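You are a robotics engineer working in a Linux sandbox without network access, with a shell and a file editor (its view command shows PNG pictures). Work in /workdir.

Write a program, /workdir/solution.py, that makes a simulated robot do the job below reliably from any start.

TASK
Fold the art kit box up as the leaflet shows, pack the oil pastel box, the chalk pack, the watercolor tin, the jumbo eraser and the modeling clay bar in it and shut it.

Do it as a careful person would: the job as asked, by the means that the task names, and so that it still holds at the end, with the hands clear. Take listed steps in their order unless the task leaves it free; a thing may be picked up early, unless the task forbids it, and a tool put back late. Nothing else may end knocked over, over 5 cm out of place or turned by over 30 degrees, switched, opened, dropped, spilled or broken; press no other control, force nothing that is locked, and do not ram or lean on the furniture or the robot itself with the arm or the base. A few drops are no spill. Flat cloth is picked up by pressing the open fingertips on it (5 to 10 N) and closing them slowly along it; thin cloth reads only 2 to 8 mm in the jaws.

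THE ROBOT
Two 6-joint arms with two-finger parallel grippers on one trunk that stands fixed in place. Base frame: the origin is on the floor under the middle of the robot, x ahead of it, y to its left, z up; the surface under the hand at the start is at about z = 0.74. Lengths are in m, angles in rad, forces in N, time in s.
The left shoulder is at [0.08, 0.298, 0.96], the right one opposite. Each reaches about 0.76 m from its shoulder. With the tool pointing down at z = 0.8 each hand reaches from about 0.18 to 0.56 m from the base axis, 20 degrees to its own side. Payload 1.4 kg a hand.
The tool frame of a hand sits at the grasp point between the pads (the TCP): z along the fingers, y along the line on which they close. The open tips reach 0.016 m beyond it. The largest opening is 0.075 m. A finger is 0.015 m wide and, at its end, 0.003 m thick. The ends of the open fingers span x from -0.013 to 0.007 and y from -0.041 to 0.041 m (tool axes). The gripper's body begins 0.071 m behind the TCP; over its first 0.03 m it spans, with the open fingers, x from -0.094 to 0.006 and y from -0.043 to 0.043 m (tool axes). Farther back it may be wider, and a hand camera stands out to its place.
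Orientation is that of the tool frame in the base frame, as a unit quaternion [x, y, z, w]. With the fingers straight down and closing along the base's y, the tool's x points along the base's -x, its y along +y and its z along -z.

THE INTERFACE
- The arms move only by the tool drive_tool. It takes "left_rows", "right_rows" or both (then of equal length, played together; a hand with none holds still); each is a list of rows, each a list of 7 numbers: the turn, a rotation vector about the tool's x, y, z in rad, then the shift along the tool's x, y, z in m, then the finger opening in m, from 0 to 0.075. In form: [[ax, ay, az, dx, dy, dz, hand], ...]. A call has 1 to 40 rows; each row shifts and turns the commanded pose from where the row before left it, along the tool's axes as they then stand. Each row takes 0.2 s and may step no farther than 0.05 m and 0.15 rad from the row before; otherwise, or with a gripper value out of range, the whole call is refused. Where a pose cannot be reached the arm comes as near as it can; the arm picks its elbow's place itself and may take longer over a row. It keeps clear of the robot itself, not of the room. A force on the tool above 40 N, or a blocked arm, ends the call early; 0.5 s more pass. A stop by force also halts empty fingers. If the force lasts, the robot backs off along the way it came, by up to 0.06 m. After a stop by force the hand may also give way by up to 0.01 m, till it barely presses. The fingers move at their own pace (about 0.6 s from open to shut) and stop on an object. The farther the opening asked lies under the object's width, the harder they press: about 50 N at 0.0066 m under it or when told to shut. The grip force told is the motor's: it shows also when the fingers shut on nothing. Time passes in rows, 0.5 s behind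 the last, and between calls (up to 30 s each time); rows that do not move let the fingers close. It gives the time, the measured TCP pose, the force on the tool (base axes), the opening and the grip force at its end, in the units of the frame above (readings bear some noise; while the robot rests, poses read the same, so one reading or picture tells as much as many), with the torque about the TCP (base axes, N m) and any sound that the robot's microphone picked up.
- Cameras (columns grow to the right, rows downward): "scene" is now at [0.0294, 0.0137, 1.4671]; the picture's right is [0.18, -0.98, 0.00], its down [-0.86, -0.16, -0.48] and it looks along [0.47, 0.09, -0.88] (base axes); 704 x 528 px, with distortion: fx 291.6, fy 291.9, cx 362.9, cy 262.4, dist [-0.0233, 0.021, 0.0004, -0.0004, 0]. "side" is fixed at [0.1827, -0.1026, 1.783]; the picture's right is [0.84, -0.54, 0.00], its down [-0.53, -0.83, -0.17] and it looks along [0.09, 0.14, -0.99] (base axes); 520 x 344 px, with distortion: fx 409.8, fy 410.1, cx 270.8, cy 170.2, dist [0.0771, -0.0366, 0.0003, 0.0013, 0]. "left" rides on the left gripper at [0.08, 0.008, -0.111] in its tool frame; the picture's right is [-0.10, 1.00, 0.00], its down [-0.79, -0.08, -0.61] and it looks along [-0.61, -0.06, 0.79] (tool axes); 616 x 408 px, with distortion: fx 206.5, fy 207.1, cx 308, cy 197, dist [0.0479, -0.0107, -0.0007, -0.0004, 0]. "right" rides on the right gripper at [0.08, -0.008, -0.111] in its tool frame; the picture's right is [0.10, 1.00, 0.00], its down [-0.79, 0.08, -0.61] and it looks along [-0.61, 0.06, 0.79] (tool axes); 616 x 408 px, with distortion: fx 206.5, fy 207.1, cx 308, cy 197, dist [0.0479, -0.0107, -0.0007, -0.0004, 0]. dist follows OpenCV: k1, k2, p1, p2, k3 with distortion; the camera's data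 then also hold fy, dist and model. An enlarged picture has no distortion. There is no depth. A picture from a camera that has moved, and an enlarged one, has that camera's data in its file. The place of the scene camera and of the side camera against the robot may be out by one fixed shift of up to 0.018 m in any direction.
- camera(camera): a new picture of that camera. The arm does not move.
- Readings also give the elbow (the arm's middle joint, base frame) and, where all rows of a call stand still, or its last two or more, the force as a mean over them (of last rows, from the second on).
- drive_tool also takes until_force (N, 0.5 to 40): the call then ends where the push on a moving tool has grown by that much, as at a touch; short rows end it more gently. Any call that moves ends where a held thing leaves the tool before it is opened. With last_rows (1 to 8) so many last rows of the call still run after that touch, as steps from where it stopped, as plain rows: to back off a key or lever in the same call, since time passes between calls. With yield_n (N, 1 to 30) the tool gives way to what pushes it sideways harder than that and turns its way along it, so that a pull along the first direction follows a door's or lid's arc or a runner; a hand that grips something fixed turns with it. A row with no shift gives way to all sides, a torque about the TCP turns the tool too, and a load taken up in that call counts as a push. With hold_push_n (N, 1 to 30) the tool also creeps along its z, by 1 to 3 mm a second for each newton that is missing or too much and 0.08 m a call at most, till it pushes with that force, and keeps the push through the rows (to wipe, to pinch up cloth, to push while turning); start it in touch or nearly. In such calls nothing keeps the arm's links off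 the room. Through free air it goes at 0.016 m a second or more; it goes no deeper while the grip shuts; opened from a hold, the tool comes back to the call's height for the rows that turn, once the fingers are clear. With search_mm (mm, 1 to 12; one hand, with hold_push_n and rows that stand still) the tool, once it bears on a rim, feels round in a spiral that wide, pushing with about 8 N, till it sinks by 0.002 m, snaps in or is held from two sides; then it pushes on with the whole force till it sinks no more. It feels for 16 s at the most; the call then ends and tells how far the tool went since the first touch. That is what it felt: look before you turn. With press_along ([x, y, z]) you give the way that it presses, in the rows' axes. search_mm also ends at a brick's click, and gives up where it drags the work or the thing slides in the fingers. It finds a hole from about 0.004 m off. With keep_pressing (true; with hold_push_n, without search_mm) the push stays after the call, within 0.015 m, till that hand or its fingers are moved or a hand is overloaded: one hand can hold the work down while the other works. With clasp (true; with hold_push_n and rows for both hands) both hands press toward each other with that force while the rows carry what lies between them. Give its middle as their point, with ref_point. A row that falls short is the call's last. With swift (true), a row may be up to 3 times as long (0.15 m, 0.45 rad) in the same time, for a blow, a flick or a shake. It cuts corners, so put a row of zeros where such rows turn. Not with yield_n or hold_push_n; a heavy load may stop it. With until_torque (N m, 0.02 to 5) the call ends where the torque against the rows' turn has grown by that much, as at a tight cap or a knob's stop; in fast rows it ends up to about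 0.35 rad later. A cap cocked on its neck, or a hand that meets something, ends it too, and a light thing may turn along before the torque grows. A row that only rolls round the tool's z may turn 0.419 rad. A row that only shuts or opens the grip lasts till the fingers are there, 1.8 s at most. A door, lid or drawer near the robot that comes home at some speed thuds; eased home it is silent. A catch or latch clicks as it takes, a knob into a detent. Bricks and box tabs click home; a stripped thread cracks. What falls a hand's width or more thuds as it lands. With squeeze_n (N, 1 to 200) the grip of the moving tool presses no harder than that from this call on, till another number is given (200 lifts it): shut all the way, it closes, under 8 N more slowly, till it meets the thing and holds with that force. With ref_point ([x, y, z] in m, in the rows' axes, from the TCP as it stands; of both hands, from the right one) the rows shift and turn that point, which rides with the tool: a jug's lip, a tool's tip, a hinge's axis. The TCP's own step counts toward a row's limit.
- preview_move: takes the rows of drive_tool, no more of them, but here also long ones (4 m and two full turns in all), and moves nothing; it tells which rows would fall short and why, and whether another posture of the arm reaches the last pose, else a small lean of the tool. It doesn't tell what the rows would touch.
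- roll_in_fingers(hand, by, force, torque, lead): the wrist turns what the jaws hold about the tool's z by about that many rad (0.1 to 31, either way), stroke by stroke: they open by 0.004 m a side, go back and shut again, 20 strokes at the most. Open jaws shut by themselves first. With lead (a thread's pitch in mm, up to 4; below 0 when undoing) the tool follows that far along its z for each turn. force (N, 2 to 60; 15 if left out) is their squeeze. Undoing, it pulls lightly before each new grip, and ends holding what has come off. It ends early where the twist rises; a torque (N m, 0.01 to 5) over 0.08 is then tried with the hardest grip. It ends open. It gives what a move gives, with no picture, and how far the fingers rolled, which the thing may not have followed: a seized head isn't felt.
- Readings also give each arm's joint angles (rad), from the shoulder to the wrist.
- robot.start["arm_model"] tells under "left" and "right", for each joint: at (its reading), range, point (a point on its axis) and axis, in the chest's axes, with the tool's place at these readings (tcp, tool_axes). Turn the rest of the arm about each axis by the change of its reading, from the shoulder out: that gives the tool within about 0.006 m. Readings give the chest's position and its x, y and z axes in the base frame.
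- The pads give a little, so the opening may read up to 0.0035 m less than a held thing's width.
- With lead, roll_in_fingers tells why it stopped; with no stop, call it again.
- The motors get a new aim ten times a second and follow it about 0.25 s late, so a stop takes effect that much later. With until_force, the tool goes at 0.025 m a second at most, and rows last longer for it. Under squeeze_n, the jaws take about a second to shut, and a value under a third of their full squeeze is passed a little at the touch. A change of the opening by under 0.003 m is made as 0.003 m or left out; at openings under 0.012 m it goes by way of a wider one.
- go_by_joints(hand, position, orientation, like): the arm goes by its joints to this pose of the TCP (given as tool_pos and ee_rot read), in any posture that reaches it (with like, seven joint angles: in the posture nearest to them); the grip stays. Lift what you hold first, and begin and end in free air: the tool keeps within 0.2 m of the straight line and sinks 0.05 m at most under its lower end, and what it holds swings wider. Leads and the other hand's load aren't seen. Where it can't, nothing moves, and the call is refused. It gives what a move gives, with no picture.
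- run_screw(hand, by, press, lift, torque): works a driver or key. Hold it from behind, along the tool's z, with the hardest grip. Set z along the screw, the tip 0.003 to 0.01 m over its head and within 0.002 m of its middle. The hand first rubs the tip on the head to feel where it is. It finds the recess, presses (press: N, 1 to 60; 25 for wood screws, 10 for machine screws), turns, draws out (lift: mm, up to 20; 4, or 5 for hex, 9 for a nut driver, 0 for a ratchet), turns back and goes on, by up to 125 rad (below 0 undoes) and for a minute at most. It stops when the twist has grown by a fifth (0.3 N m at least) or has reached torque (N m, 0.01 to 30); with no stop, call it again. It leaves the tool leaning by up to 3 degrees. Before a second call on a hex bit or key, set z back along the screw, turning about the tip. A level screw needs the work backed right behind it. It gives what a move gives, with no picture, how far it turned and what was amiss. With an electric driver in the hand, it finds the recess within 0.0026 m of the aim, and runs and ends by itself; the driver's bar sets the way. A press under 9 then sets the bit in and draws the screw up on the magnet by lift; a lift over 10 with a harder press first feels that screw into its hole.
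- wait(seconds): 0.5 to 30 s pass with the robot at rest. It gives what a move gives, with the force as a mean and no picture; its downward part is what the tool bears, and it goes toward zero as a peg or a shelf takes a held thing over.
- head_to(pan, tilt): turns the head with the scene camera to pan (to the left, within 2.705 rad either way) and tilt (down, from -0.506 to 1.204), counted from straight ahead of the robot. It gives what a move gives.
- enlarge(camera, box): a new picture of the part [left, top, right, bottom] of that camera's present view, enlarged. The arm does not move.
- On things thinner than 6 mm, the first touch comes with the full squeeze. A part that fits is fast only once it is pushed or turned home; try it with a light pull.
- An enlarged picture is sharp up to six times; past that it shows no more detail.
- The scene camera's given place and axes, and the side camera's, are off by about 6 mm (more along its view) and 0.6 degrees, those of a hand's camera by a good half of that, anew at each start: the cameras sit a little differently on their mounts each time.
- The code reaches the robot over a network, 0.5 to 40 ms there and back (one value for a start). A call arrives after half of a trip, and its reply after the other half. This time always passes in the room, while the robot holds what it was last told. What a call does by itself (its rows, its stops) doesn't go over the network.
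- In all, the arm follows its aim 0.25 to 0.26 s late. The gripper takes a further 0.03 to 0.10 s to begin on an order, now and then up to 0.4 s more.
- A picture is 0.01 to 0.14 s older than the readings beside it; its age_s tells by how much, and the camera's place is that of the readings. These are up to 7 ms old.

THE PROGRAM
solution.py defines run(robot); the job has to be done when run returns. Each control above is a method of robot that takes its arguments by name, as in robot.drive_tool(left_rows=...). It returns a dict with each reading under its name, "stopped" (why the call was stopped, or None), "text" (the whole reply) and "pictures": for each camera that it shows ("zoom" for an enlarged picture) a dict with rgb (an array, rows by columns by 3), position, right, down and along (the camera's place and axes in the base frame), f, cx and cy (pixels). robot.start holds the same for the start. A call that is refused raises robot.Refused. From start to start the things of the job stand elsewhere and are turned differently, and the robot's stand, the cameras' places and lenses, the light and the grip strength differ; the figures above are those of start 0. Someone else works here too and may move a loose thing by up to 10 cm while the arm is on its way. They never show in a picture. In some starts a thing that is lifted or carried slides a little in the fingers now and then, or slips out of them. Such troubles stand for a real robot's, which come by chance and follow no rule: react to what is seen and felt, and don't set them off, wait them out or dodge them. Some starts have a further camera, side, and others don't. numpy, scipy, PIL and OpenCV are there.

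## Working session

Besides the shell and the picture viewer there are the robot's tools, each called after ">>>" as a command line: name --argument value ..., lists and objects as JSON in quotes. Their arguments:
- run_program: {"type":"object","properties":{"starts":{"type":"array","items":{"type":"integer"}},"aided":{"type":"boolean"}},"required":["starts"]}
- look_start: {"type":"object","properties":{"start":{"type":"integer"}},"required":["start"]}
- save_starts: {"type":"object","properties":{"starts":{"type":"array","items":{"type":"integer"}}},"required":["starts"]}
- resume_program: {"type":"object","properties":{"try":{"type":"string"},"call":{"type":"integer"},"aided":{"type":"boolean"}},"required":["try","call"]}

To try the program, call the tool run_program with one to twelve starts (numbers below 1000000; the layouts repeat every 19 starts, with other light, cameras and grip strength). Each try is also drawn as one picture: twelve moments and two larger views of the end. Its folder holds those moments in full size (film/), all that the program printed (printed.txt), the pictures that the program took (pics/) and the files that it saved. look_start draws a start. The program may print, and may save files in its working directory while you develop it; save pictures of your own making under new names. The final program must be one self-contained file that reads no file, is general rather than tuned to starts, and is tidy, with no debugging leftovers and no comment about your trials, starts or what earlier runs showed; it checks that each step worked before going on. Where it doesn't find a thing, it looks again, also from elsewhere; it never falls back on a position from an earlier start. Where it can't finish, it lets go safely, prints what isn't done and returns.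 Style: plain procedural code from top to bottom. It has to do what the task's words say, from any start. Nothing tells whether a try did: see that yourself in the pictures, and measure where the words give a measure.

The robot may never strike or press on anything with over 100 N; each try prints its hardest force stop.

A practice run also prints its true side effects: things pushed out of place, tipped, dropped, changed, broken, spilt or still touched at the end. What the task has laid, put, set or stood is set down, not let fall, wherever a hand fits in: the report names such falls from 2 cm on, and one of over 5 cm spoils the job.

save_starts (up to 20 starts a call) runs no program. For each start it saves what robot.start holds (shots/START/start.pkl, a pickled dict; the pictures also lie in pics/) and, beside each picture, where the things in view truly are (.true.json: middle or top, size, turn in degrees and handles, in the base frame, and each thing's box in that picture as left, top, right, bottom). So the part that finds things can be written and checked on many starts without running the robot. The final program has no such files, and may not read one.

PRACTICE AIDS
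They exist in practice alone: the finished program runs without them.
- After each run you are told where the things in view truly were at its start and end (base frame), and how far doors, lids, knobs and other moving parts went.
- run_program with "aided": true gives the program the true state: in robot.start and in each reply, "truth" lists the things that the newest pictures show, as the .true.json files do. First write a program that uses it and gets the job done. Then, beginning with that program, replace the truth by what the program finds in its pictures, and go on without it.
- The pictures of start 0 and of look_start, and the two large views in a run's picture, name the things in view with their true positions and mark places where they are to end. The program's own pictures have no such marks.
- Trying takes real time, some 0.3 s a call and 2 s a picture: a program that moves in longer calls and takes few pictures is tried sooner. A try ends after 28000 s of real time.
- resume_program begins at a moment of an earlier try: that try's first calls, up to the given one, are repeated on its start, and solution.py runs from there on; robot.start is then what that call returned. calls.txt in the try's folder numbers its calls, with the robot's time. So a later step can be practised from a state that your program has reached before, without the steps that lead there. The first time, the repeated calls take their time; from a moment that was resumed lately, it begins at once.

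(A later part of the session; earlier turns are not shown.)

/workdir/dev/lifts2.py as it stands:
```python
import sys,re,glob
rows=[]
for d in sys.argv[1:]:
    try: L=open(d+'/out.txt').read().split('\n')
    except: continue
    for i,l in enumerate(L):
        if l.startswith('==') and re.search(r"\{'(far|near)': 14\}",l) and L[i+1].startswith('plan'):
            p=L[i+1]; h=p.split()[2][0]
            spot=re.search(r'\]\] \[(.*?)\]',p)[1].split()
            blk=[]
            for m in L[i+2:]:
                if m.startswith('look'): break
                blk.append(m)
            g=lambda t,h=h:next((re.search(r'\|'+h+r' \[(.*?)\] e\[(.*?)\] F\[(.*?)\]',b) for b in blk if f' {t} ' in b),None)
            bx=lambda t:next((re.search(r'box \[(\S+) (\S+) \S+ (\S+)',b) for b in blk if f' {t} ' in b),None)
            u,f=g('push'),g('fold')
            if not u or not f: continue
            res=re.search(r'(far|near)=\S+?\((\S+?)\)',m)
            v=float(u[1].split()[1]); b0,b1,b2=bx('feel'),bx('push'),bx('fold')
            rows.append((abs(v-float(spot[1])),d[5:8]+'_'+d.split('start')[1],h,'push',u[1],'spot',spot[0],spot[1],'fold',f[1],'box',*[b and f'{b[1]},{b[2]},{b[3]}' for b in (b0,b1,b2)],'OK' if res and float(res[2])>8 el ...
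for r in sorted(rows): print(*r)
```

```bash
cd /workdir && python3 dev/lifts2.py runs/105_* | cut -c1-200; for s in 9 15 3; do echo "#### $s"; cut -c1-210 runs/105_start$s/out.txt | head -90; done
```

```text
0.0 105_16 l push -165 -0 1 spot -25. 0. fold -159 0 27 box -8,0,-19 -8,0,-19 -8,0,-19 OK
1.0 105_6 r push 165 61 -1 spot -45. 60. fold 154 61 33 box 14,3,-2 14,3,-2 13,3,-2 OK
2.0 105_0 r push 164 2 -0 spot -45. 0. fold 156 2 29 box -7,-3,-36 -7,-3,-36 -7,-3,-36 OK
2.0 105_10 r push 165 -2 2 spot -45. 0. fold 153 -2 38 box 4,-7,-25 4,-7,-25 4,-7,-25 OK
2.0 105_18 l push -165 2 1 spot 10. 0. fold -157 2 28 box 7,8,-27 7,8,-27 8,8,-27 OK
2.0 105_9 r push 166 2 1 spot -45. 0. fold 157 2 32 box -0,-4,-8 -0,-4,-8 -0,-4,-8 OK
3.0 105_16 r push 164 -3 -4 spot -10. 0. fold 157 -3 25 box -9,-3,-30 -9,-3,-30 -9,-3,-30 OK
3.0 105_7 l push -164 3 1 spot -25. 0. fold -160 3 23 box 1,-5,-8 1,-5,-8 1,-5,-8 --
4.0 105_7 r push 166 4 -1 spot -10. 0. fold 156 4 32 box 1,-4,-358 1,-4,-358 1,-4,-358 OK
5.0 105_10 l push -166 65 -1 spot -25. 60. fold -148 65 36 box 3,-9,-30 3,-9,-30 3,-9,-30 OK
5.0 105_13 l push -165 5 -3 spot -25. 0. fold -160 6 22 box 13,-2,-9 13,-2,-9 14,-2,-9 OK
5.0 105_13 l push -166 5 2 spot -25. 0. fold -85 -0 43 box 13,-1,-22 13,-1,-22 14,-0,-22 --
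6.0 105_14 r push 166 -26 -3 spot -45. -20. fold 156 -27 29 box 6,12,-7 6,12,-7 5,12,-8 OK
6.0 105_9 l push -163 6 4 spot 10. 0. fold -88 -8 42 box 0,-3,-8 0,-3,-8 0,-3,-8 --
8.0 105_3 l push -169 8 1 spot -25. 0. fold -129 0 19 box 20,1,-14 20,1,-14 22,2,-14 --
11.0 105_0 l push -165 31 1 spot -25. 20. fold -160 31 26 box -8,1,-16 -6,0,-16 -6,0,-16 OK
12.0 105_9 l push -164 32 4 spot -25. 20. fold -90 14 43 box -0,-4,-9 -0,-4,-9 -0,-4,-9 --
13.0 105_4 l push -163 33 2 spot -25. 20. fold -156 34 26 box 5,2,-6 5,2,-6 5,2,-6 --
15.0 105_13 r push 164 35 3 spot -45. 20. fold 154 34 37 box 13,0,-22 13,0,-22 13,0,-22 OK
17.0 105_13 l push -168 37 -3 spot -25. 20. fold -160 38 18 box 13,-3,-9 13,-3,-9 16,-3,-9 --
17.0 105_3 r push 167 -57 -2 spot -45. -40. fold 156 -57 32 box 20,1,-14 20,1,-14 20,1,-14 OK
19.0 105_4 r push 167 1 -2 spot -45. 20. fold 155 -0 33 box 4,1,-356 4,1,-356 4,1,-356 OK
23.0 105_14 l push -164 3 -5 spot 10. -20. fold -156 3 23 box 6,12,-7 6,12,-7 6,12,-7 OK
23.0 105_15 l push -164 3 -0 spot 10. -20. fold -165 3 6 box -5,-11,-14 -5,-11,-14 -5,-11,-14 --
23.0 105_7 l push -164 3 1 spot -25. -20. fold -163 3 14 box 1,-5,-8 1,-5,-8 1,-5,-8 --
24.0 105_15 l push -167 4 -5 spot 10. -20. fold -167 4 -3 box -5,-11,-14 -5,-11,-14 -5,-11,-14 --
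25.0 105_18 r push 167 -25 -1 spot -45. 0. fold 153 -30 32 box 10,4,-7 10,4,-7 7,2,-8 OK
25.0 105_6 l push -164 65 1 spot -25. 40. fold -157 66 30 box 10,7,-24 11,8,-24 11,8,-24 OK
26.0 105_10 l push -166 66 -1 spot 10. 40. fold -73 63 49 box 3,-9,-30 3,-9,-30 3,-9,-30 --
27.0 105_3 l push -164 7 0 spot 10. -20. fold -157 9 27 box 21,-2,-5 21,-2,-5 21,-2,-5 OK
34.0 105_15 l push -165 34 -1 spot -25. 0. fold -132 30 11 box -4,-12,-14 -4,-12,-14 -4,-12,-14 --
#### 9
calibrated t 99.8 leaflet [ 0.597 -0.124] -4
{'kit': '[394 -123]', 'pastel': '[494 243]', 'chalk': '[416 239]', 'watercolor': '[347 213]', 'jumbo': '[281 212]', 'clay': '[227 188]', 'supplies': '[366 223]'} gauge [1 4]
found 49 {'pastel': '[490 246]err [-5 -1] 0', 'jumbo': '[278 211]err [-4 -5] 1', 'chalk': '[412 241]err [-5 -2] 0', 'watercolor': '[344 214]err [-4 -3] 1', 'clay': '[225 187]err [-3 -5] 0'} missing set()
== 99.8 far {'far': 14} 1s
plan 1.89 right [136 7 16] [[-0.2, -0.94, -0.26], [-0.05, 0.27, -0.96]] [-45.   0.   3.] [[0.72, 0.66, 0.21], [0.28, 0.0, -0.96]]
54 feel |l [-48 -2 7] e[-3 -2 4] F[1 0 -19] w0 |r [173 2 -0] e[1 2 -0] F[-0 0 -5] w74 |box [-0 -4 1] -8 0 
55 push |l [-48 -1 7] e[-3 -1 4] F[7 0 -18] w0 |r [166 2 1] e[2 2 2] F[-9 0 -3] w75 |box [-0 -4 1] -8 0 
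56 fold |l [-48 -1 7] e[-3 -1 4] F[7 0 -18] w0 |r [157 2 32] e[7 2 -3] F[-12 -0 -1] w75 |box [-0 -4 1] -8 0 far=36
58 off |l [-49 4 8] e[-4 4 -5] F[0 -0 -1] w0 |r [171 -1 19] e[1 -1 0] F[0 0 -0] w74 |box [-0 -4 1] -8 0 far=14
look 0 @63 m1.00 0.395 -0.119 -7 far=14(14) | err [0 0] -0.1
== 147.4 far {'far': 86, 'far front': -28, 'far back': -28} 1s
plan 1.27 right [135 -23 16] [[-0.21, -0.97, -0.14], [-0.07, 0.16, -0.98]] [-20.   0.   3.] [[0.13, 0.99, 0.08], [0.53, 0.0, -0.85]]
68 push |l [-22 -2 6] e[-2 -2 3] F[4 0 -15] w0 |r [162 -28 1] e[-1 2 2] F[-5 -0 -1] w75 |box [-1 -4 1] -8 0 far=16
70 fold |l [-22 -2 6] e[-2 -2 3] F[4 0 -15] w0 |r [73 -28 18] e[-3 2 0] F[-5 -0 -16] w34 |box [-1 -4 1] -8 0 far=160 far_front=-76 far_back=-76
72 off |l [-24 4 6] e[-4 4 -7] F[0 -0 -1] w0 |r [132 -29 46] e[-0 1 1] F[0 0 -2] w40 |box [-1 -4 1] -8 0 far=94 far_front=-41 far_back=-41
look 1 @77 m0.99 0.395 -0.119 -7 far=94(94) far_front=-42(-41) far_back=-41(-41) | err [0 1] -0.1
== 185.5 near move 0.418 -0.100 -8 6s
79 leave |r [130 20 72] e[-1 -0 -3] F[1 0 -1] w30 |box [15 13 2] -8 0 far=90
look 2 @83 m0.99 0.413 -0.105 -8  | err [1 -1] -0.8
== 205.7 near {'near': 14} 1s
plan 2.08 left [-136 -7 16] [[0.2, 0.94, -0.26], [0.05, -0.27, -0.96]] [-25.   0.   3.] [[-0.02, 0.95, 0.31], [-0.46, 0.26, -0.85]]
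rehearsal make_stroke no way for the arms: left hand would fall short: row 11 (row 11: the arm would meet the other arm; short by 0.004 m and 0.017 rad; another posture of 
trouble: 84 no way for the arms: left hand would fall short: row 11 (row 11: the arm would meet the other arm; short by 0.004 m and 0.017 rad; another posture of the arm reaches the last pose)
85 let_go |l [-176 15 63] e[-1 3 -2] F[0 0 1] w75 |r [-26 3 16] e[-1 3 1] F[0 -1 0] w0 |box [-1 -4 2] -8 0 
86 let_go |l [-176 15 63] e[-1 3 -2] F[0 -0 1] w75 |r [-7 -10 62] e[-2 2 -2] F[0 -1 1] w8 |box [-1 -4 2] -8 0 
look 3 @90 m0.99 0.413 -0.105 -8  | err [1 -1] -0.8
== 226.2 near {'near': 14} 6s
plan 2.93 left [-136 -7 16] [[0.2, 0.94, -0.26], [0.05, -0.27, -0.96]] [-25.   0.   3.] [[-0.02, 0.95, 0.31], [-0.46, 0.26, -0.85]]
rehearsal make_stroke no way for the arms: left hand would fall short: row 11 (row 11: the arm would meet the other arm; short by 0.004 m and 0.017 rad; another posture of 
trouble: 91 no way for the arms: left hand would fall short: row 11 (row 11: the arm would meet the other arm; short by 0.004 m and 0.017 rad; another posture of the arm reaches the last pose)
92 let_go |l [-175 15 64] e[-0 3 -1] F[0 -0 0] w75 |r [-25 4 17] e[-0 4 2] F[1 -1 0] w0 |box [-1 -3 2] -8 0 
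93 let_go |l [-175 14 64] e[0 2 -1] F[0 -0 -0] w75 |r [-4 -9 62] e[-0 3 -1] F[1 -0 0] w8 |box [-1 -3 2] -8 0 
look 4 @97 m0.99 0.413 -0.105 -8  | err [1 -1] -0.8
== 250.9 near {'near': 14} 10s
plan 2.58 left [-136 -7 16] [[0.2, 0.94, -0.26], [0.05, -0.27, -0.96]] [-25.   0.   3.] [[-0.02, 0.95, 0.31], [-0.46, 0.26, -0.85]]
rehearsal make_stroke no way for the arms: left hand would fall short: row 11 (row 11: the arm would meet the other arm; short by 0.004 m and 0.017 rad; another posture of 
trouble: 98 no way for the arms: left hand would fall short: row 11 (row 11: the arm would meet the other arm; short by 0.004 m and 0.017 rad; another posture of the arm reaches the last pose)
99 let_go |l [-174 15 65] e[1 2 -1] F[0 -0 -1] w75 |r [-25 3 15] e[-0 3 0] F[0 -1 0] w0 |box [-1 -3 2] -8 0 
100 let_go |l [-174 15 65] e[1 2 -1] F[0 -0 -1] w75 |r [-5 -11 63] e[-1 1 -1] F[0 -0 0] w8 |box [-1 -3 2] -8 0 
look 5 @104 m0.99 0.413 -0.104 -8  | err [1 -0] -0.8
== 280.3 near move 0.405 -0.100 -8 12s
106 leave |r [101 -18 72] e[-1 -1 -3] F[0 0 0] w30 |box [-3 -3 2] -8 0 far=91
look 6 @110 m0.99 0.410 -0.104 -8  | err [-0 -1] -0.9
== 306.0 near {'near': 14} 3s
plan 2.92 left [-136 -7 16] [[0.2, 0.94, -0.26], [0.05, -0.27, -0.96]] [10.  0.  3.] [[-0.13, 0.98, 0.17], [-0.24, 0.14, -0.96]]
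114 feel |l [-177 1 5] e[-4 1 5] F[0 -0 -6] w75 |r [12 2 5] e[2 2 2] F[-0 -0 -17] w0 |box [0 -3 1] -8 0 
115 push |l [-163 6 4] e[0 6 -0] F[9 -0 -1] w75 |r [9 1 4] e[-1 1 1] F[-6 -0 -16] w0 |box [0 -3 1] -8 0 
   ! 116 ['left hand out of reach, approached as far as the arm can: row 6 (row 6: the arm would meet the other arm; short by 0.004 m and 0.017 rad)']
116 fold |l [-88 -8 42] e[62 -8 2] F[-1 3 7] w75 |r [9 2 4] e[-1 2 1] F[-6 -0 -16] w0 |box [0 -3 1] -8 0 
118 off |l [-174 -10 16] e[-4 -10 -8] F[-1 3 8] w75 |r [8 1 10] e[-2 1 -3] F[1 -0 1] w0 |box [0 -3 1] -8 0 
look 7 @124 m0.99 0.410 -0.104 -8 near=0(0) | err [-0 -1] -0.9
== 338.9 near move 0.418 -0.120 -12 13s
126 leave |r [117 -47 71] e[-1 -2 -4] F[0 0 1] w30 |box [7 -16 1] -12 0 
look 8 @130 m0.99 0.416 -0.117 -11  | err [-0 0] -0.5
== 365.9 near move 0.418 -0.100 -8 11s
132 leave |r [109 24 71] e[-0 -1 -4] F[-0 0 1] w30 |box [-1 11 2] -9 0 
look 9 @136 m0.99 0.418 -0.102 -8  | err [0 0] -0.2
== 391.8 near {'near': 14} 9s
plan 3.77 left [-136 23 18] [[0.2, 0.94, -0.26], [0.05, -0.27, -0.96]] [-25.  20.   3.] [[-0.02, 0.95, 0.31], [-0.46, 0.26, -0.85]]
140 feel |l [-174 30 5] e[-2 -0 2] F[0 -0 -5] w75 |r [-28 20 7] e[-3 0 4] F[0 -0 -18] w0 |box [-0 -4 1] -9 0 
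141 push |l [-164 32 4] e[0 2 1] F[10 -1 -4] w75 |r [-29 20 7] e[-4 -0 4] F[-6 -0 -18] w0 |box [-0 -4 1] -9 0 
   ! 142 ['left hand out of reach, approached as far as the arm can: row 5 (row 5: the arm would meet the other arm; short by 0.003 m and 0.0 rad)']
142 fold |l [-90 14 43] e[60 -16 3] F[-0 3 7] w75 |r [-30 20 7] e[-5 -0 4] F[-6 -0 -18] w0 |box [-0 -4 1] -9 0 
144 off |l [-178 23 11] e[-8 -7 -12] F[-1 4 12] w75 |r [-30 20 10] e[-5 0 -3] F[1 -0 0] w0 |box [-0 -3 1] -9 0 
look 10 @150 m0.99 0.418 -0.102 -8 near=0(0) | err [0 -1] -0.2
TROUBLE could not fold near
found 151 {'pastel': '[490 246]err [-5 -0] 0', 'jumbo': '[278 211]err [-4 -4] 1', 'chalk': '[412 241]err [-5 -1] 0', 'watercolor': '[344 214]err [-4 -2] 1', 'clay': '[225 187]err [-3 -4] 0'} missing set()
found 152 {} missing set()
== 430.6 pack chalk pack
way chalk pack [412 241] err [-5 -1] 0
way chalk pack [414 245] err [-3 3] 0
155 down |l [-54 343 10] e[-2 -0 -3] F[-0 0 2] w66 |box [-0 -3 1] -9 0 
156 grip |l [-54 343 8] e[-2 0 -4] F[-1 0 3] w44 |box [-0 -3 1] -9 0 
157 lower |l [34 -16 18] e[-4 -1 -1] F[0 -0 -0] w44 |box [-0 -3 1] -9 0 
158 land |l [34 -15 7] e[-4 -0 -2] F[-0 0 -1] w44 |box [-0 -3 1] -9 0 
159 leave |l [36 -16 74] e[-2 -1 -2] F[0 -0 -0] w49 |box [-0 -3 1] -9 0 
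== 453.6 pack watercolor tin
way watercolor tin [344 214] err [-4 -2] 1
way watercolor tin [347 217] err [-1 1] 0
162 down |l [-116 306 12] e[-2 0 -1] F[0 0 -0] w62 |box [-0 -3 1] -9 0 
163 grip |l [-116 306 11] e[-2 0 -1] F[-0 0 0] w40 |box [-0 -3 1] -9 0 
164 lower |l [33 38 17] e[-3 0 -2] F[-0 0 0] w40 |box [-0 -3 1] -9 0 
165 land |l [33 38 8] e[-3 -0 -0] F[0 0 -2] w40 |box [-0 -3 1] -9 0 
166 leave |l [33 38 71] e[-3 0 -5] F[-0 0 1] w44 |box [-0 -3 1] -9 0 
== 477.2 pack modeling clay bar
way modeling clay bar [225 187] err [-3 -4] 0
way modeling clay bar [221 193] err [-7 2] 1
169 down |r [-238 265 14] e[-2 1 3] F[0 0 -0] w50 |box [-0 -3 1] -9 0 
170 grip |r [-237 267 13] e[-1 3 1] F[0 -1 0] w30 |box [-0 -3 1] -9 0 
171 lower |r [21 -63 15] e[-1 -1 0] F[1 0 -1] w28 |box [-0 -3 1] -9 0 
#### 15
calibrated t 91.0 leaflet [ 0.755 -0.191] 4
{'kit': '[485 -250]', 'pastel': '[617 118]', 'chalk': '[539 129]', 'watercolor': '[466 117]', 'jumbo': '[402 128]', 'clay': '[344 115]', 'supplies': '[487 123]'} gauge [7 11]
found 49 {'chalk': '[538 140]err [-8 0] 1', 'clay': '[339 120]err [-12 -6] 8', 'pastel': '[616 130]err [-8 1] 0', 'watercolor': '[464 125]err [-9 -3] -4'} missing {'jumbo eraser'}
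== 91.0 far move 0.427 -0.200 -13 8s
51 leave |r [-72 -47 16] e[0 -1 -2] F[0 0 -0] w0 |box [-50 7 2] -14 0 
look 0 @55 m0.98 0.452 -0.210 -13  | err [-0 1] -0.0
== 124.6 far {'near': 14} 1s
plan 3.54 left [-136 23 16] [[0.2, 0.94, -0.26], [0.05, -0.27, -0.96]] [-25.   0.   3.] [[-0.02, 0.95, 0.31], [-0.46, 0.26, -0.85]]
59 feel |l [-175 29 1] e[-2 -1 1] F[-0 0 -4] w75 |r [-28 -0 8] e[-3 -0 5] F[-0 -0 -18] w0 |box [-4 -12 1] -14 0 
60 push |l [-165 34 -1] e[-1 4 -1] F[9 -1 -2] w75 |r [-28 -0 8] e[-3 -0 5] F[-7 -0 -18] w0 |box [-4 -12 1] -14 0 
   ! 61 ['left hand out of reach, approached as far as the arm can: row 4 (row 4: the arm would meet the other arm; short by 0.007 m and 0.017 rad)']
61 fold |l [-132 30 11] e[0 0 0] F[0 0 0] w75 |r [-30 2 9] e[0 0 0] F[0 0 0] w0 |box [-4 -12 1] -14 0 
trouble: 61 stopped in row 5 (left hand): the arm was blocked (hand on something outside); the commanded pose is now the measured one
62 let_go |l [-126 40 64] e[6 -2 -1] F[-2 1 3] w75 |r [-30 -2 7] e[0 -4 -3] F[0 1 1] w0 |box [-4 -12 1] -14 0 
63 let_go |l [-126 40 64] e[6 -2 -1] F[-2 1 3] w75 |r [-10 -14 49] e[-2 -4 -8] F[1 -0 4] w8 |box [-3 -12 1] -14 0 
look 1 @69 m0.98 0.452 -0.210 -13  | err [-0 1] -0.1
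== 154.7 far {'near': 14} 1s
plan 4.32 left [-136 53 16] [[0.2, 0.94, -0.26], [0.05, -0.27, -0.96]] [-25.  40.   3.] [[-0.91, -0.41, 0.09], [-0.32, 0.56, -0.77]]
rehearsal make_stroke no way for the arms: left hand would fall short: row 6, 7, 8, 9, 10, 11 (row 6: the arm would meet the other arm; short by 0.013 m and 0.017 rad; anot
trouble: 70 no way for the arms: left hand would fall short: row 6, 7, 8, 9, 10, 11 (row 6: the arm would meet the other arm; short by 0.013 m and 0.017 rad; another posture of the arm reaches the last pose)
71 let_go |l [-175 73 62] e[-0 1 -4] F[0 -0 0] w75 |r [-27 40 15] e[-2 0 -0] F[0 -0 0] w0 |box [-4 -12 1] -14 0 
72 let_go |l [-175 73 62] e[-0 1 -3] F[0 -0 0] w75 |r [-11 15 58] e[-1 -0 -1] F[0 0 -0] w8 |box [-4 -12 1] -14 0 
look 2 @76 m0.98 0.452 -0.210 -13  | err [-1 1] -0.0
== 170.4 far {'near': 14} 3s
plan 3.98 left [-136 23 16] [[0.2, 0.94, -0.26], [0.05, -0.27, -0.96]] [-25.   0.   3.] [[-0.92, -0.39, 0.08], [-0.26, 0.46, -0.85]]
rehearsal make_stroke no way for the arms: left hand would fall short: row 6, 7, 8, 9, 10, 11 (row 6: the arm would meet the other arm; short by 0.005 m and 0.0 rad; anothe
trouble: 77 no way for the arms: left hand would fall short: row 6, 7, 8, 9, 10, 11 (row 6: the arm would meet the other arm; short by 0.005 m and 0.0 rad; another posture of the arm reaches the last pose)
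78 let_go |l [-176 44 60] e[-1 2 -5] F[0 -0 0] w74 |r [-29 0 15] e[-4 0 0] F[1 -1 2] w0 |box [-4 -12 1] -14 0 
79 let_go |l [-176 44 61] e[-1 2 -5] F[0 -0 -0] w74 |r [-15 -20 62] e[-2 0 -1] F[0 -0 1] w8 |box [-4 -12 1] -14 0 
look 3 @83 m0.98 0.452 -0.210 -13  | err [-1 1] -0.0
== 187.1 far {'near': 14} 4s
plan 5.17 left [-136 53 16] [[0.2, 0.94, -0.26], [0.05, -0.27, -0.96]] [-25.  40.   3.] [[-0.92, -0.39, 0.08], [-0.26, 0.46, -0.85]]
rehearsal make_stroke no way for the arms: left hand would fall short: row 6, 7, 8, 9, 10, 11 (row 6: the arm would meet the other arm; short by 0.015 m and 0.017 rad; anot
trouble: 84 no way for the arms: left hand would fall short: row 6, 7, 8, 9, 10, 11 (row 6: the arm would meet the other arm; short by 0.015 m and 0.017 rad; another posture of the arm reaches the last pose)
85 let_go |l [-175 73 61] e[-0 1 -5] F[-0 0 2] w75 |r [-27 40 13] e[-2 -0 -2] F[0 -0 1] w0 |box [-4 -12 1] -14 0 
86 let_go |l [-175 73 61] e[0 1 -5] F[-0 0 1] w75 |r [-14 19 62] e[-1 -0 -1] F[0 -0 0] w8 |box [-4 -12 1] -14 0 
look 4 @90 m0.98 0.452 -0.210 -13  | err [-1 1] -0.0
== 205.9 far {'near': 14} 6s
plan 4.38 left [-136 23 16] [[0.2, 0.94, -0.26], [0.05, -0.27, -0.96]] [10. 20.  3.] [[-0.13, 0.98, 0.17], [-0.24, 0.14, -0.96]]
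rehearsal make_stroke no way for the arms: left hand would fall short: row 6, 7, 8, 9, 10, 11 (row 6: the arm would meet the other arm; short by 0.013 m and 0.017 rad; anot
trouble: 92 no way for the arms: left hand would fall short: row 6, 7, 8, 9, 10, 11 (row 6: the arm would meet the other arm; short by 0.013 m and 0.017 rad; another posture of the arm reaches the last pose)
93 let_go |l [-175 43 61] e[0 1 -5] F[-0 1 2] w75 |r [10 21 13] e[-0 1 -2] F[0 -0 1] w0 |box [-4 -12 1] -14 0 
94 let_go |l [-175 43 61] e[0 1 -5] F[-0 1 2] w75 |r [19 14 66] e[-1 -0 -2] F[0 0 0] w8 |box [-4 -12 1] -14 0 
look 5 @98 m0.98 0.452 -0.210 -13  | err [-1 1] -0.0
== 235.4 far move 0.427 -0.200 -13 8s
100 leave |r [-27 -27 18] e[-0 -2 0] F[0 1 -0] w0 |box [-18 -10 1] -14 0 
look 6 @104 m0.98 0.440 -0.206 -12  | err [0 1] 0.2
== 259.6 far {'near': 14} 7s
plan 6.66 left [-136 -7 16] [[0.2, 0.94, -0.26], [0.05, -0.27, -0.96]] [ 10. -20.   3.] [[-0.13, 0.98, 0.17], [-0.24, 0.14, -0.96]]
108 feel |l [-174 -2 1] e[-1 -2 1] F[0 -0 -6] w75 |r [8 -19 6] e[-2 1 3] F[-0 -1 -17] w0 |box [-5 -11 1] -14 0 
109 push |l [-164 3 -0] e[-0 3 -0] F[10 -1 -3] w75 |r [5 -19 6] e[-5 1 3] F[-6 -1 -17] w0 |box [-5 -11 1] -14 0 
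   ! 110 ['left hand out of reach, approached as far as the arm can: row 3 (row 3: the arm would meet the other arm; short by 0.005 m and 0.0 rad)']
110 fold |l [-165 3 6] e[-15 3 -31] F[9 6 18] w75 |r [5 -19 6] e[-5 1 3] F[-6 -1 -17] w0 |box [-5 -11 1] -14 0 near=7
112 off |l [-178 -11 20] e[-8 -11 0] F[-1 5 10] w75 |r [6 -18 10] e[-4 2 -3] F[1 -1 2] w0 |box [-5 -11 1] -14 0 near=0
look 7 @118 m0.99 0.440 -0.206 -12 near=0(0) | err [-0 0] 0.2
== 295.5 far move 0.427 -0.200 -12 6s
120 leave |r [-14 -68 17] e[-0 -1 -1] F[0 0 0] w0 |box [-8 -10 1] -14 0 
look 8 @124 m0.98 0.437 -0.205 -12  | err [0 0] 0.2
== 313.8 far move 0.415 -0.200 -12 6s
126 leave |r [-23 -73 18] e[-1 -2 -0] F[-0 0 -0] w0 |box [-15 -10 1] -14 0 
look 9 @130 m0.99 0.427 -0.201 -12  | err [0 1] 0.0
== 331.9 far {'near': 14} 1s
plan 3.0 left [-136 -7 16] [[0.2, 0.94, -0.26], [0.05, -0.27, -0.96]] [ 10. -20.   3.] [[-1.0, 0.0, 0.0], [0.0, 0.64, -0.77]]
134 feel |l [-176 2 -4] e[-3 2 -5] F[-0 -0 -3] w74 |r [10 -20 6] e[-0 -0 3] F[-1 -0 -19] w0 |box [-5 -11 1] -14 0 
135 push |l [-167 4 -5] e[-3 4 0] F[10 -1 -2] w75 |r [7 -21 6] e[-3 -1 3] F[-7 0 -18] w0 |box [-5 -11 1] -14 0 
136 fold |l [-167 4 -3] e[-17 4 -34] F[11 2 7] w75 |r [7 -20 6] e[-3 -0 3] F[-7 0 -18] w0 |box [-5 -11 1] -14 0 
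138 off |l [-172 4 11] e[-2 4 -4] F[-0 0 2] w74 |r [5 -20 10] e[-5 0 -3] F[-0 -1 0] w0 |box [-5 -10 1] -14 0 
look 10 @142 m0.99 0.427 -0.201 -12 near=0(0) | err [0 0] 0.0
== 356.9 far move 0.402 -0.200 -12 8s
144 leave |r [-26 -36 15] e[-2 -2 -3] F[0 0 1] w0 |box [-18 -13 2] -13 0 
look 11 @148 m0.99 0.413 -0.201 -12  | err [1 0] -0.3
== 377.7 far move 0.415 -0.200 -12 7s
150 leave |r [2 -69 18] e[1 -1 0] F[-0 0 -0] w0 |box [-5 -10 1] -13 0 
look 12 @154 m0.99 0.413 -0.201 -12  | err [1 0] -0.3
TROUBLE could not fold far, near
found 159 {'chalk': '[538 140]err [-8 2] 1', 'clay': '[344 121]err [-7 -3] -2', 'pastel': '[616 130]err [-8 3] 0', 'watercolor': '[464 125]err [-9 -1] -4', 'jumbo': '[403 132]err [-6 -4] -1'} missing set()
found 160 {} missing set()
== 410.7 pack chalk pack
way chalk pack [538 140] err [-8 2] 1
  no posture no posture found
== 410.7 pack watercolor tin
way watercolor tin [464 125] err [-9 -1] -4
  no posture no posture found
== 410.7 pack modeling clay bar
way modeling clay bar [344 121] err [-7 -3] -2
way modeling clay bar [341 121] err [-10 -3] 5
way modeling clay bar [342 122] err [-9 -2] 5
164 down |r [-136 300 12] e[1 -1 0] F[-0 0 -0] w50 |box [-5 -10 1] -13 0 
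165 grip |r [-138 301 11] e[-0 -0 -1] F[-0 -0 0] w30 |box [-5 -10 1] -13 0 
   ! 166 ['stopped in row 4 (right hand): the held thing left the tool; the commanded pose is now the measured one']
#### 3
calibrated t 101.8 leaflet [ 0.703 -0.072] -2
{'kit': '[478 -107]', 'pastel': '[364 246]', 'chalk': '[435 279]', 'watercolor': '[489 330]', 'jumbo': '[549 356]', 'clay': '[590 398]', 'supplies': '[475 313]'} gauge [-21 4]
found 49 {'chalk': '[414 281]err [-0 -2] 0', 'clay': '[566 400]err [-3 -2] -2', 'watercolor': '[467 331]err [-1 -3] 0', 'jumbo': '[526 358]err [-2 -2] 0', 'pastel': '[343 247]err [-0 -3] 0'} missing set()
== 101.8 far {'near': 14} 1s
plan 3.91 left [-136 -7 16] [[0.2, 0.94, -0.26], [0.05, -0.27, -0.96]] [-25. -20.   3.] [[-0.91, -0.41, 0.09], [-0.32, 0.56, -0.77]]
rehearsal make_stroke no way for the arms: left hand would fall short: row 6, 7, 8, 9, 10, 11 (row 6: the arm would meet the other arm; short by 0.003 m and 0.0 rad; anothe
trouble: 50 no way for the arms: left hand would fall short: row 6, 7, 8, 9, 10, 11 (row 6: the arm would meet the other arm; short by 0.003 m and 0.0 rad; another posture of the arm reaches the last pose)
51 let_go |l [-173 10 65] e[2 -2 -1] F[-0 0 0] w74 |r [-26 -20 13] e[-1 0 -2] F[0 -0 1] w0 |box [21 1 1] -14 0 
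52 let_go |l [-173 10 65] e[2 -2 -1] F[-0 0 0] w74 |r [-11 -48 57] e[-0 -3 -3] F[-0 1 -1] w8 |box [21 1 1] -14 0 
look 0 @56 m0.98 0.458 -0.103 -13  | err [0 0] 0.0
== 126.4 far {'near': 14} 2s
plan 4.34 left [-136 23 16] [[0.21, 0.97, -0.14], [0.07, -0.16, -0.98]] [-25.   0.   3.] [[-0.91, -0.41, 0.09], [-0.32, 0.56, -0.77]]
rehearsal make_stroke no way for the arms: left hand would fall short: row 6, 7, 8, 9, 10, 11 (row 6: the arm would meet the other arm; short by 0.013 m and 0.017 rad; anot
trouble: 57 no way for the arms: left hand would fall short: row 6, 7, 8, 9, 10, 11 (row 6: the arm would meet the other arm; short by 0.013 m and 0.017 rad; another posture of the arm reaches the last pose)
58 let_go |l [-176 39 66] e[-0 2 -0] F[0 -0 -0] w74 |r [-30 -0 14] e[-5 -0 -1] F[1 -1 1] w0 |box [21 1 1] -14 0 
59 let_go |l [-176 39 66] e[0 2 -0] F[0 -0 -0] w74 |r [-13 -29 59] e[-2 -4 -1] F[-0 1 -1] w8 |box [21 1 1] -14 0 
look 1 @63 m0.98 0.458 -0.103 -13  | err [0 0] 0.0
== 141.7 far move 0.380 -0.120 -13 3s
65 leave |r [-71 -105 17] e[1 -0 -1] F[-0 0 0] w0 |box [-30 -28 1] -14 0 
look 2 @69 m0.99 0.401 -0.119 -14  | err [-0 0] -0.3
== 159.3 far {'far': 14} 1s
plan 2.4 right [136 -37 16] [[-0.21, 0.97, -0.14], [-0.07, -0.16, -0.98]] [-45. -20.   3.] [[0.76, 0.64, 0.14], [0.12, 0.07, -0.99]]
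74 feel |l [-46 -25 6] e[-1 -5 3] F[2 -1 -19] w0 |r [171 -29 -3] e[-2 1 -3] F[1 0 -5] w75 |box [21 1 1] -14 0 
75 push |l [-46 -19 7] e[0 0 0] F[0 0 0] w0 |r [134 -33 -0] e[0 0 0] F[0 0 0] w75 |box [21 2 1] -14 0 
trouble: 75 stopped in row 5 (right hand): the arm was blocked (hand on something outside); the commanded pose is now the measured one
   ! 76 ['left hand out of reach, approached as far as the arm can: row 5 (row 5: the arm would meet the other arm; short by 0.005 m and 0.0 rad)']
76 let_go |l [-48 -21 34] e[3 1 -28] F[-4 1 7] w8 |r [129 -36 0] e[-5 -2 1] F[1 0 -1] w75 |box [21 2 1] -14 0 
77 let_go |l [-49 -21 33] e[3 1 -28] F[-4 1 7] w8 |r [126 -28 51] e[-9 -1 -3] F[2 0 -2] w75 |box [19 2 2] -14 0 
   ! 78 ['right hand out of reach, approached as far as the arm can: row 2 (row 2: the arm would meet the other arm; short by 0.011 m and 0.0 rad)']
rehearsal travel no way for the arms: left hand would fall short: row 2, 3, 4 (row 2: the arm would meet the other arm; short by 0.05 m and 0.017 rad; another posture 
   ! 79 ['left hand out of reach, approached as far as the arm can: row 1 (row 1: the arm would meet the other arm; short by 0.024 m and 0.0 rad)']
   ! 81 ['right hand out of reach, approached as far as the arm can: row 4 (row 4: joint 4 at its end (1 is at the shoulder); short by 0.013 m and 0.0 rad)']
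look 3 @86 m0.72 0.400 -0.118 -14  | err [0 1] -0.2
== 193.1 far {'far': 14} 2s
plan 2.84 right [136 -67 14] [[-0.21, 0.97, -0.14], [-0.07, -0.16, -0.98]] [-45. -40.   3.] [[0.5, 0.87, -0.0], [0.24, -0.14, -0.96]]
91 feel |l [-49 -44 5] e[-4 -4 2] F[2 -1 -19] w0 |r [171 -60 -3] e[-2 0 -2] F[0 0 -5] w74 |box [20 1 1] -14 0 
92 push |l [-47 -41 5] e[-2 -1 2] F[7 -1 -18] w0 |r [167 -57 -2] e[3 3 2] F[-11 -1 -0] w75 |box [20 1 1] -14 0 
93 fold |l [-47 -41 5] e[-2 -1 2] F[7 -1 -18] w0 |r [156 -57 32] e[6 3 -0] F[-11 -1 -2] w75 |box [20 1 1] -14 0 far=39
95 off |l [-49 -38 8] e[-4 2 -5] F[-0 0 -0] w0 |r [171 -62 16] e[1 -2 -0] F[0 0 -0] w74 |box [20 1 1] -14 0 far=16
look 4 @100 m0.99 0.400 -0.118 -14 far=16(16) | err [0 1] -0.2
== 241.9 far {'far': 86, 'far front': -28, 'far back': -28} 1s
plan 1.18 right [134 -37 16] [[-0.21, 0.97, -0.14], [-0.07, -0.16, -0.98]] [-45.   0.   3.] [[-0.53, -0.57, -0.63], [0.56, 0.32, -0.77]]
105 push |l [-49 -5 9] e[-4 -5 6] F[6 -1 -16] w0 |r [164 -27 -0] e[2 3 1] F[-5 -0 -0] w75 |box [21 1 1] -14 0 far=17
107 fold |l [-49 -5 9] e[-4 -5 6] F[6 -1 -16] w0 |r [73 -28 14] e[-3 2 -2] F[-3 -1 -15] w35 |box [21 1 1] -14 0 far=160 far_front=-76 far_back=-76
109 off |l [-48 -1 13] e[-3 -1 -0] F[1 0 -1] w0 |r [134 -33 43] e[2 -3 0] F[-0 -0 1] w40 |box [21 1 1] -14 0 far=94 far_front=-42 far_back=-42
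look 5 @114 m0.99 0.401 -0.119 -14 far=94(94) far_front=-43(-42) far_back=-41(-42) | err [0 0] -0.3
== 291.2 near {'near': 14} 16s
plan 3.97 left [-136 -7 16] [[0.2, 0.94, -0.26], [0.05, -0.27, -0.96]] [-25.   0.   3.] [[-0.02, 0.95, 0.31], [-0.46, 0.26, -0.85]]
118 feel |l [-177 1 1] e[-4 1 1] F[0 -0 -4] w74 |r [-28 3 6] e[-3 3 5] F[2 -0 -18] w0 |box [20 1 1] -14 0 
119 push |l [-169 8 1] e[-6 8 1] F[10 -2 -3] w75 |r [-31 3 5] e[-6 3 4] F[-4 -1 -18] w0 |box [20 1 1] -14 0 
120 fold |l [-129 0 19] e[0 0 0] F[0 0 0] w74 |r [-28 5 8] e[0 0 0] F[0 0 0] w0 |box [22 2 2] -14 0 
trouble: 120 stopped in row 8 (left hand): the arm was blocked (hand on something outside); the commanded pose is now the measured one
121 let_go |l [-124 12 75] e[5 0 2] F[-1 0 1] w74 |r [-29 3 7] e[-0 -2 -1] F[0 0 1] w0 |box [22 2 2] -14 0 
122 let_go |l [-124 12 76] e[5 0 2] F[-1 0 1] w74 |r [-12 -11 48] e[-5 -3 -7] F[1 -1 4] w8 |box [22 2 1] -14 0 
look 6 @128 m0.99 0.402 -0.119 -14  | err [-0 -0] -0.5
== 338.9 near move 0.405 -0.100 -4 17s
130 leave |r [104 42 72] e[-1 1 -1] F[0 -0 -0] w30 |box [15 15 2] -5 0 far=91
look 7 @134 m0.99 0.400 -0.104 -4  | err [-0 0] 0.1
== 370.3 near {'near': 14} 2s
plan 3.06 left [-136 -7 16] [[0.2, 0.94, -0.26], [0.05, -0.27, -0.96]] [ 10. -20.   3.] [[-0.13, 0.98, 0.17], [-0.24, 0.14, -0.96]]
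138 feel |l [-174 -0 1] e[-1 -0 0] F[0 -0 -4] w75 |r [10 -18 3] e[-0 2 2] F[2 0 -19] w0 |box [21 -2 1] -5 0 
139 push |l [-164 7 0] e[-1 7 0] F[9 -1 -2] w75 |r [7 -16 3] e[-3 4 2] F[-4 -1 -18] w0 |box [21 -2 1] -5 0 
140 fold |l [-157 9 27] e[-6 9 -8] F[11 -0 0] w75 |r [8 -16 3] e[-2 4 2] F[-4 -1 -18] w0 |box [21 -2 1] -5 0 near=31
142 off |l [-173 3 14] e[-2 3 -5] F[0 0 1] w75 |r [7 -20 8] e[-3 -0 -3] F[0 -0 1] w0 |box [21 -2 1] -5 0 near=12
look 8 @146 m0.99 0.401 -0.104 -4 near=11(12) | err [0 1] 0.0
TROUBLE could not fold near
found 147 {'chalk': '[414 281]err [-1 -2] 0', 'clay': '[566 400]err [-4 -2] -2', 'watercolor': '[467 331]err [-2 -3] 1', 'jumbo': '[526 358]err [-3 -2] 0', 'pastel': '[343 247]err [-1 -3] 0'} missing set()
found 148 {} missing set()
== 401.5 pack chalk pack
way chalk pack [414 281] err [-1 -2] 0
way chalk pack [412 286] err [-3 3] 0
151 down |box [21 -2 1] -5 0 
152 grip |box [21 -2 1] -5 0 
153 lower |l [35 -15 14] e[-3 0 -2] F[1 -0 -0] w44 |box [21 -2 1] -5 0 
154 land |l [34 -16 7] e[-4 -1 1] F[1 -0 -3] w44 |box [21 -2 1] -5 0 
155 leave |l [37 -13 71] e[-1 2 -2] F[-0 0 1] w49 |box [21 -2 1] -5 0 
== 424.7 pack watercolor tin
way watercolor tin [467 331] err [-2 -3] 1
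way watercolor tin [463 340] err [-6 6] 0
158 down |box [21 -2 1] -5 0 
159 grip |box [21 -2 1] -5 0 
160 lower |l [33 39 12] e[-3 1 -3] F[-0 0 1] w40 |box [21 -2 1] -5 0 
161 land |l [34 38 5] e[-2 0 -0] F[1 -0 -3] w40 |box [21 -2 1] -5 0 
162 leave |l [36 40 69] e[-0 2 -5] F[-1 0 2] w45 |box [21 -3 1] -5 0 
== 448.3 pack modeling clay bar
way modeling clay bar [566 400] err [-4 -3] -2
  no posture no posture found
== 448.3 pack oil pastel box
way oil pastel box [343 247] err [-1 -4] 0
way oil pastel box [342 249] err [-2 -2] 0
```

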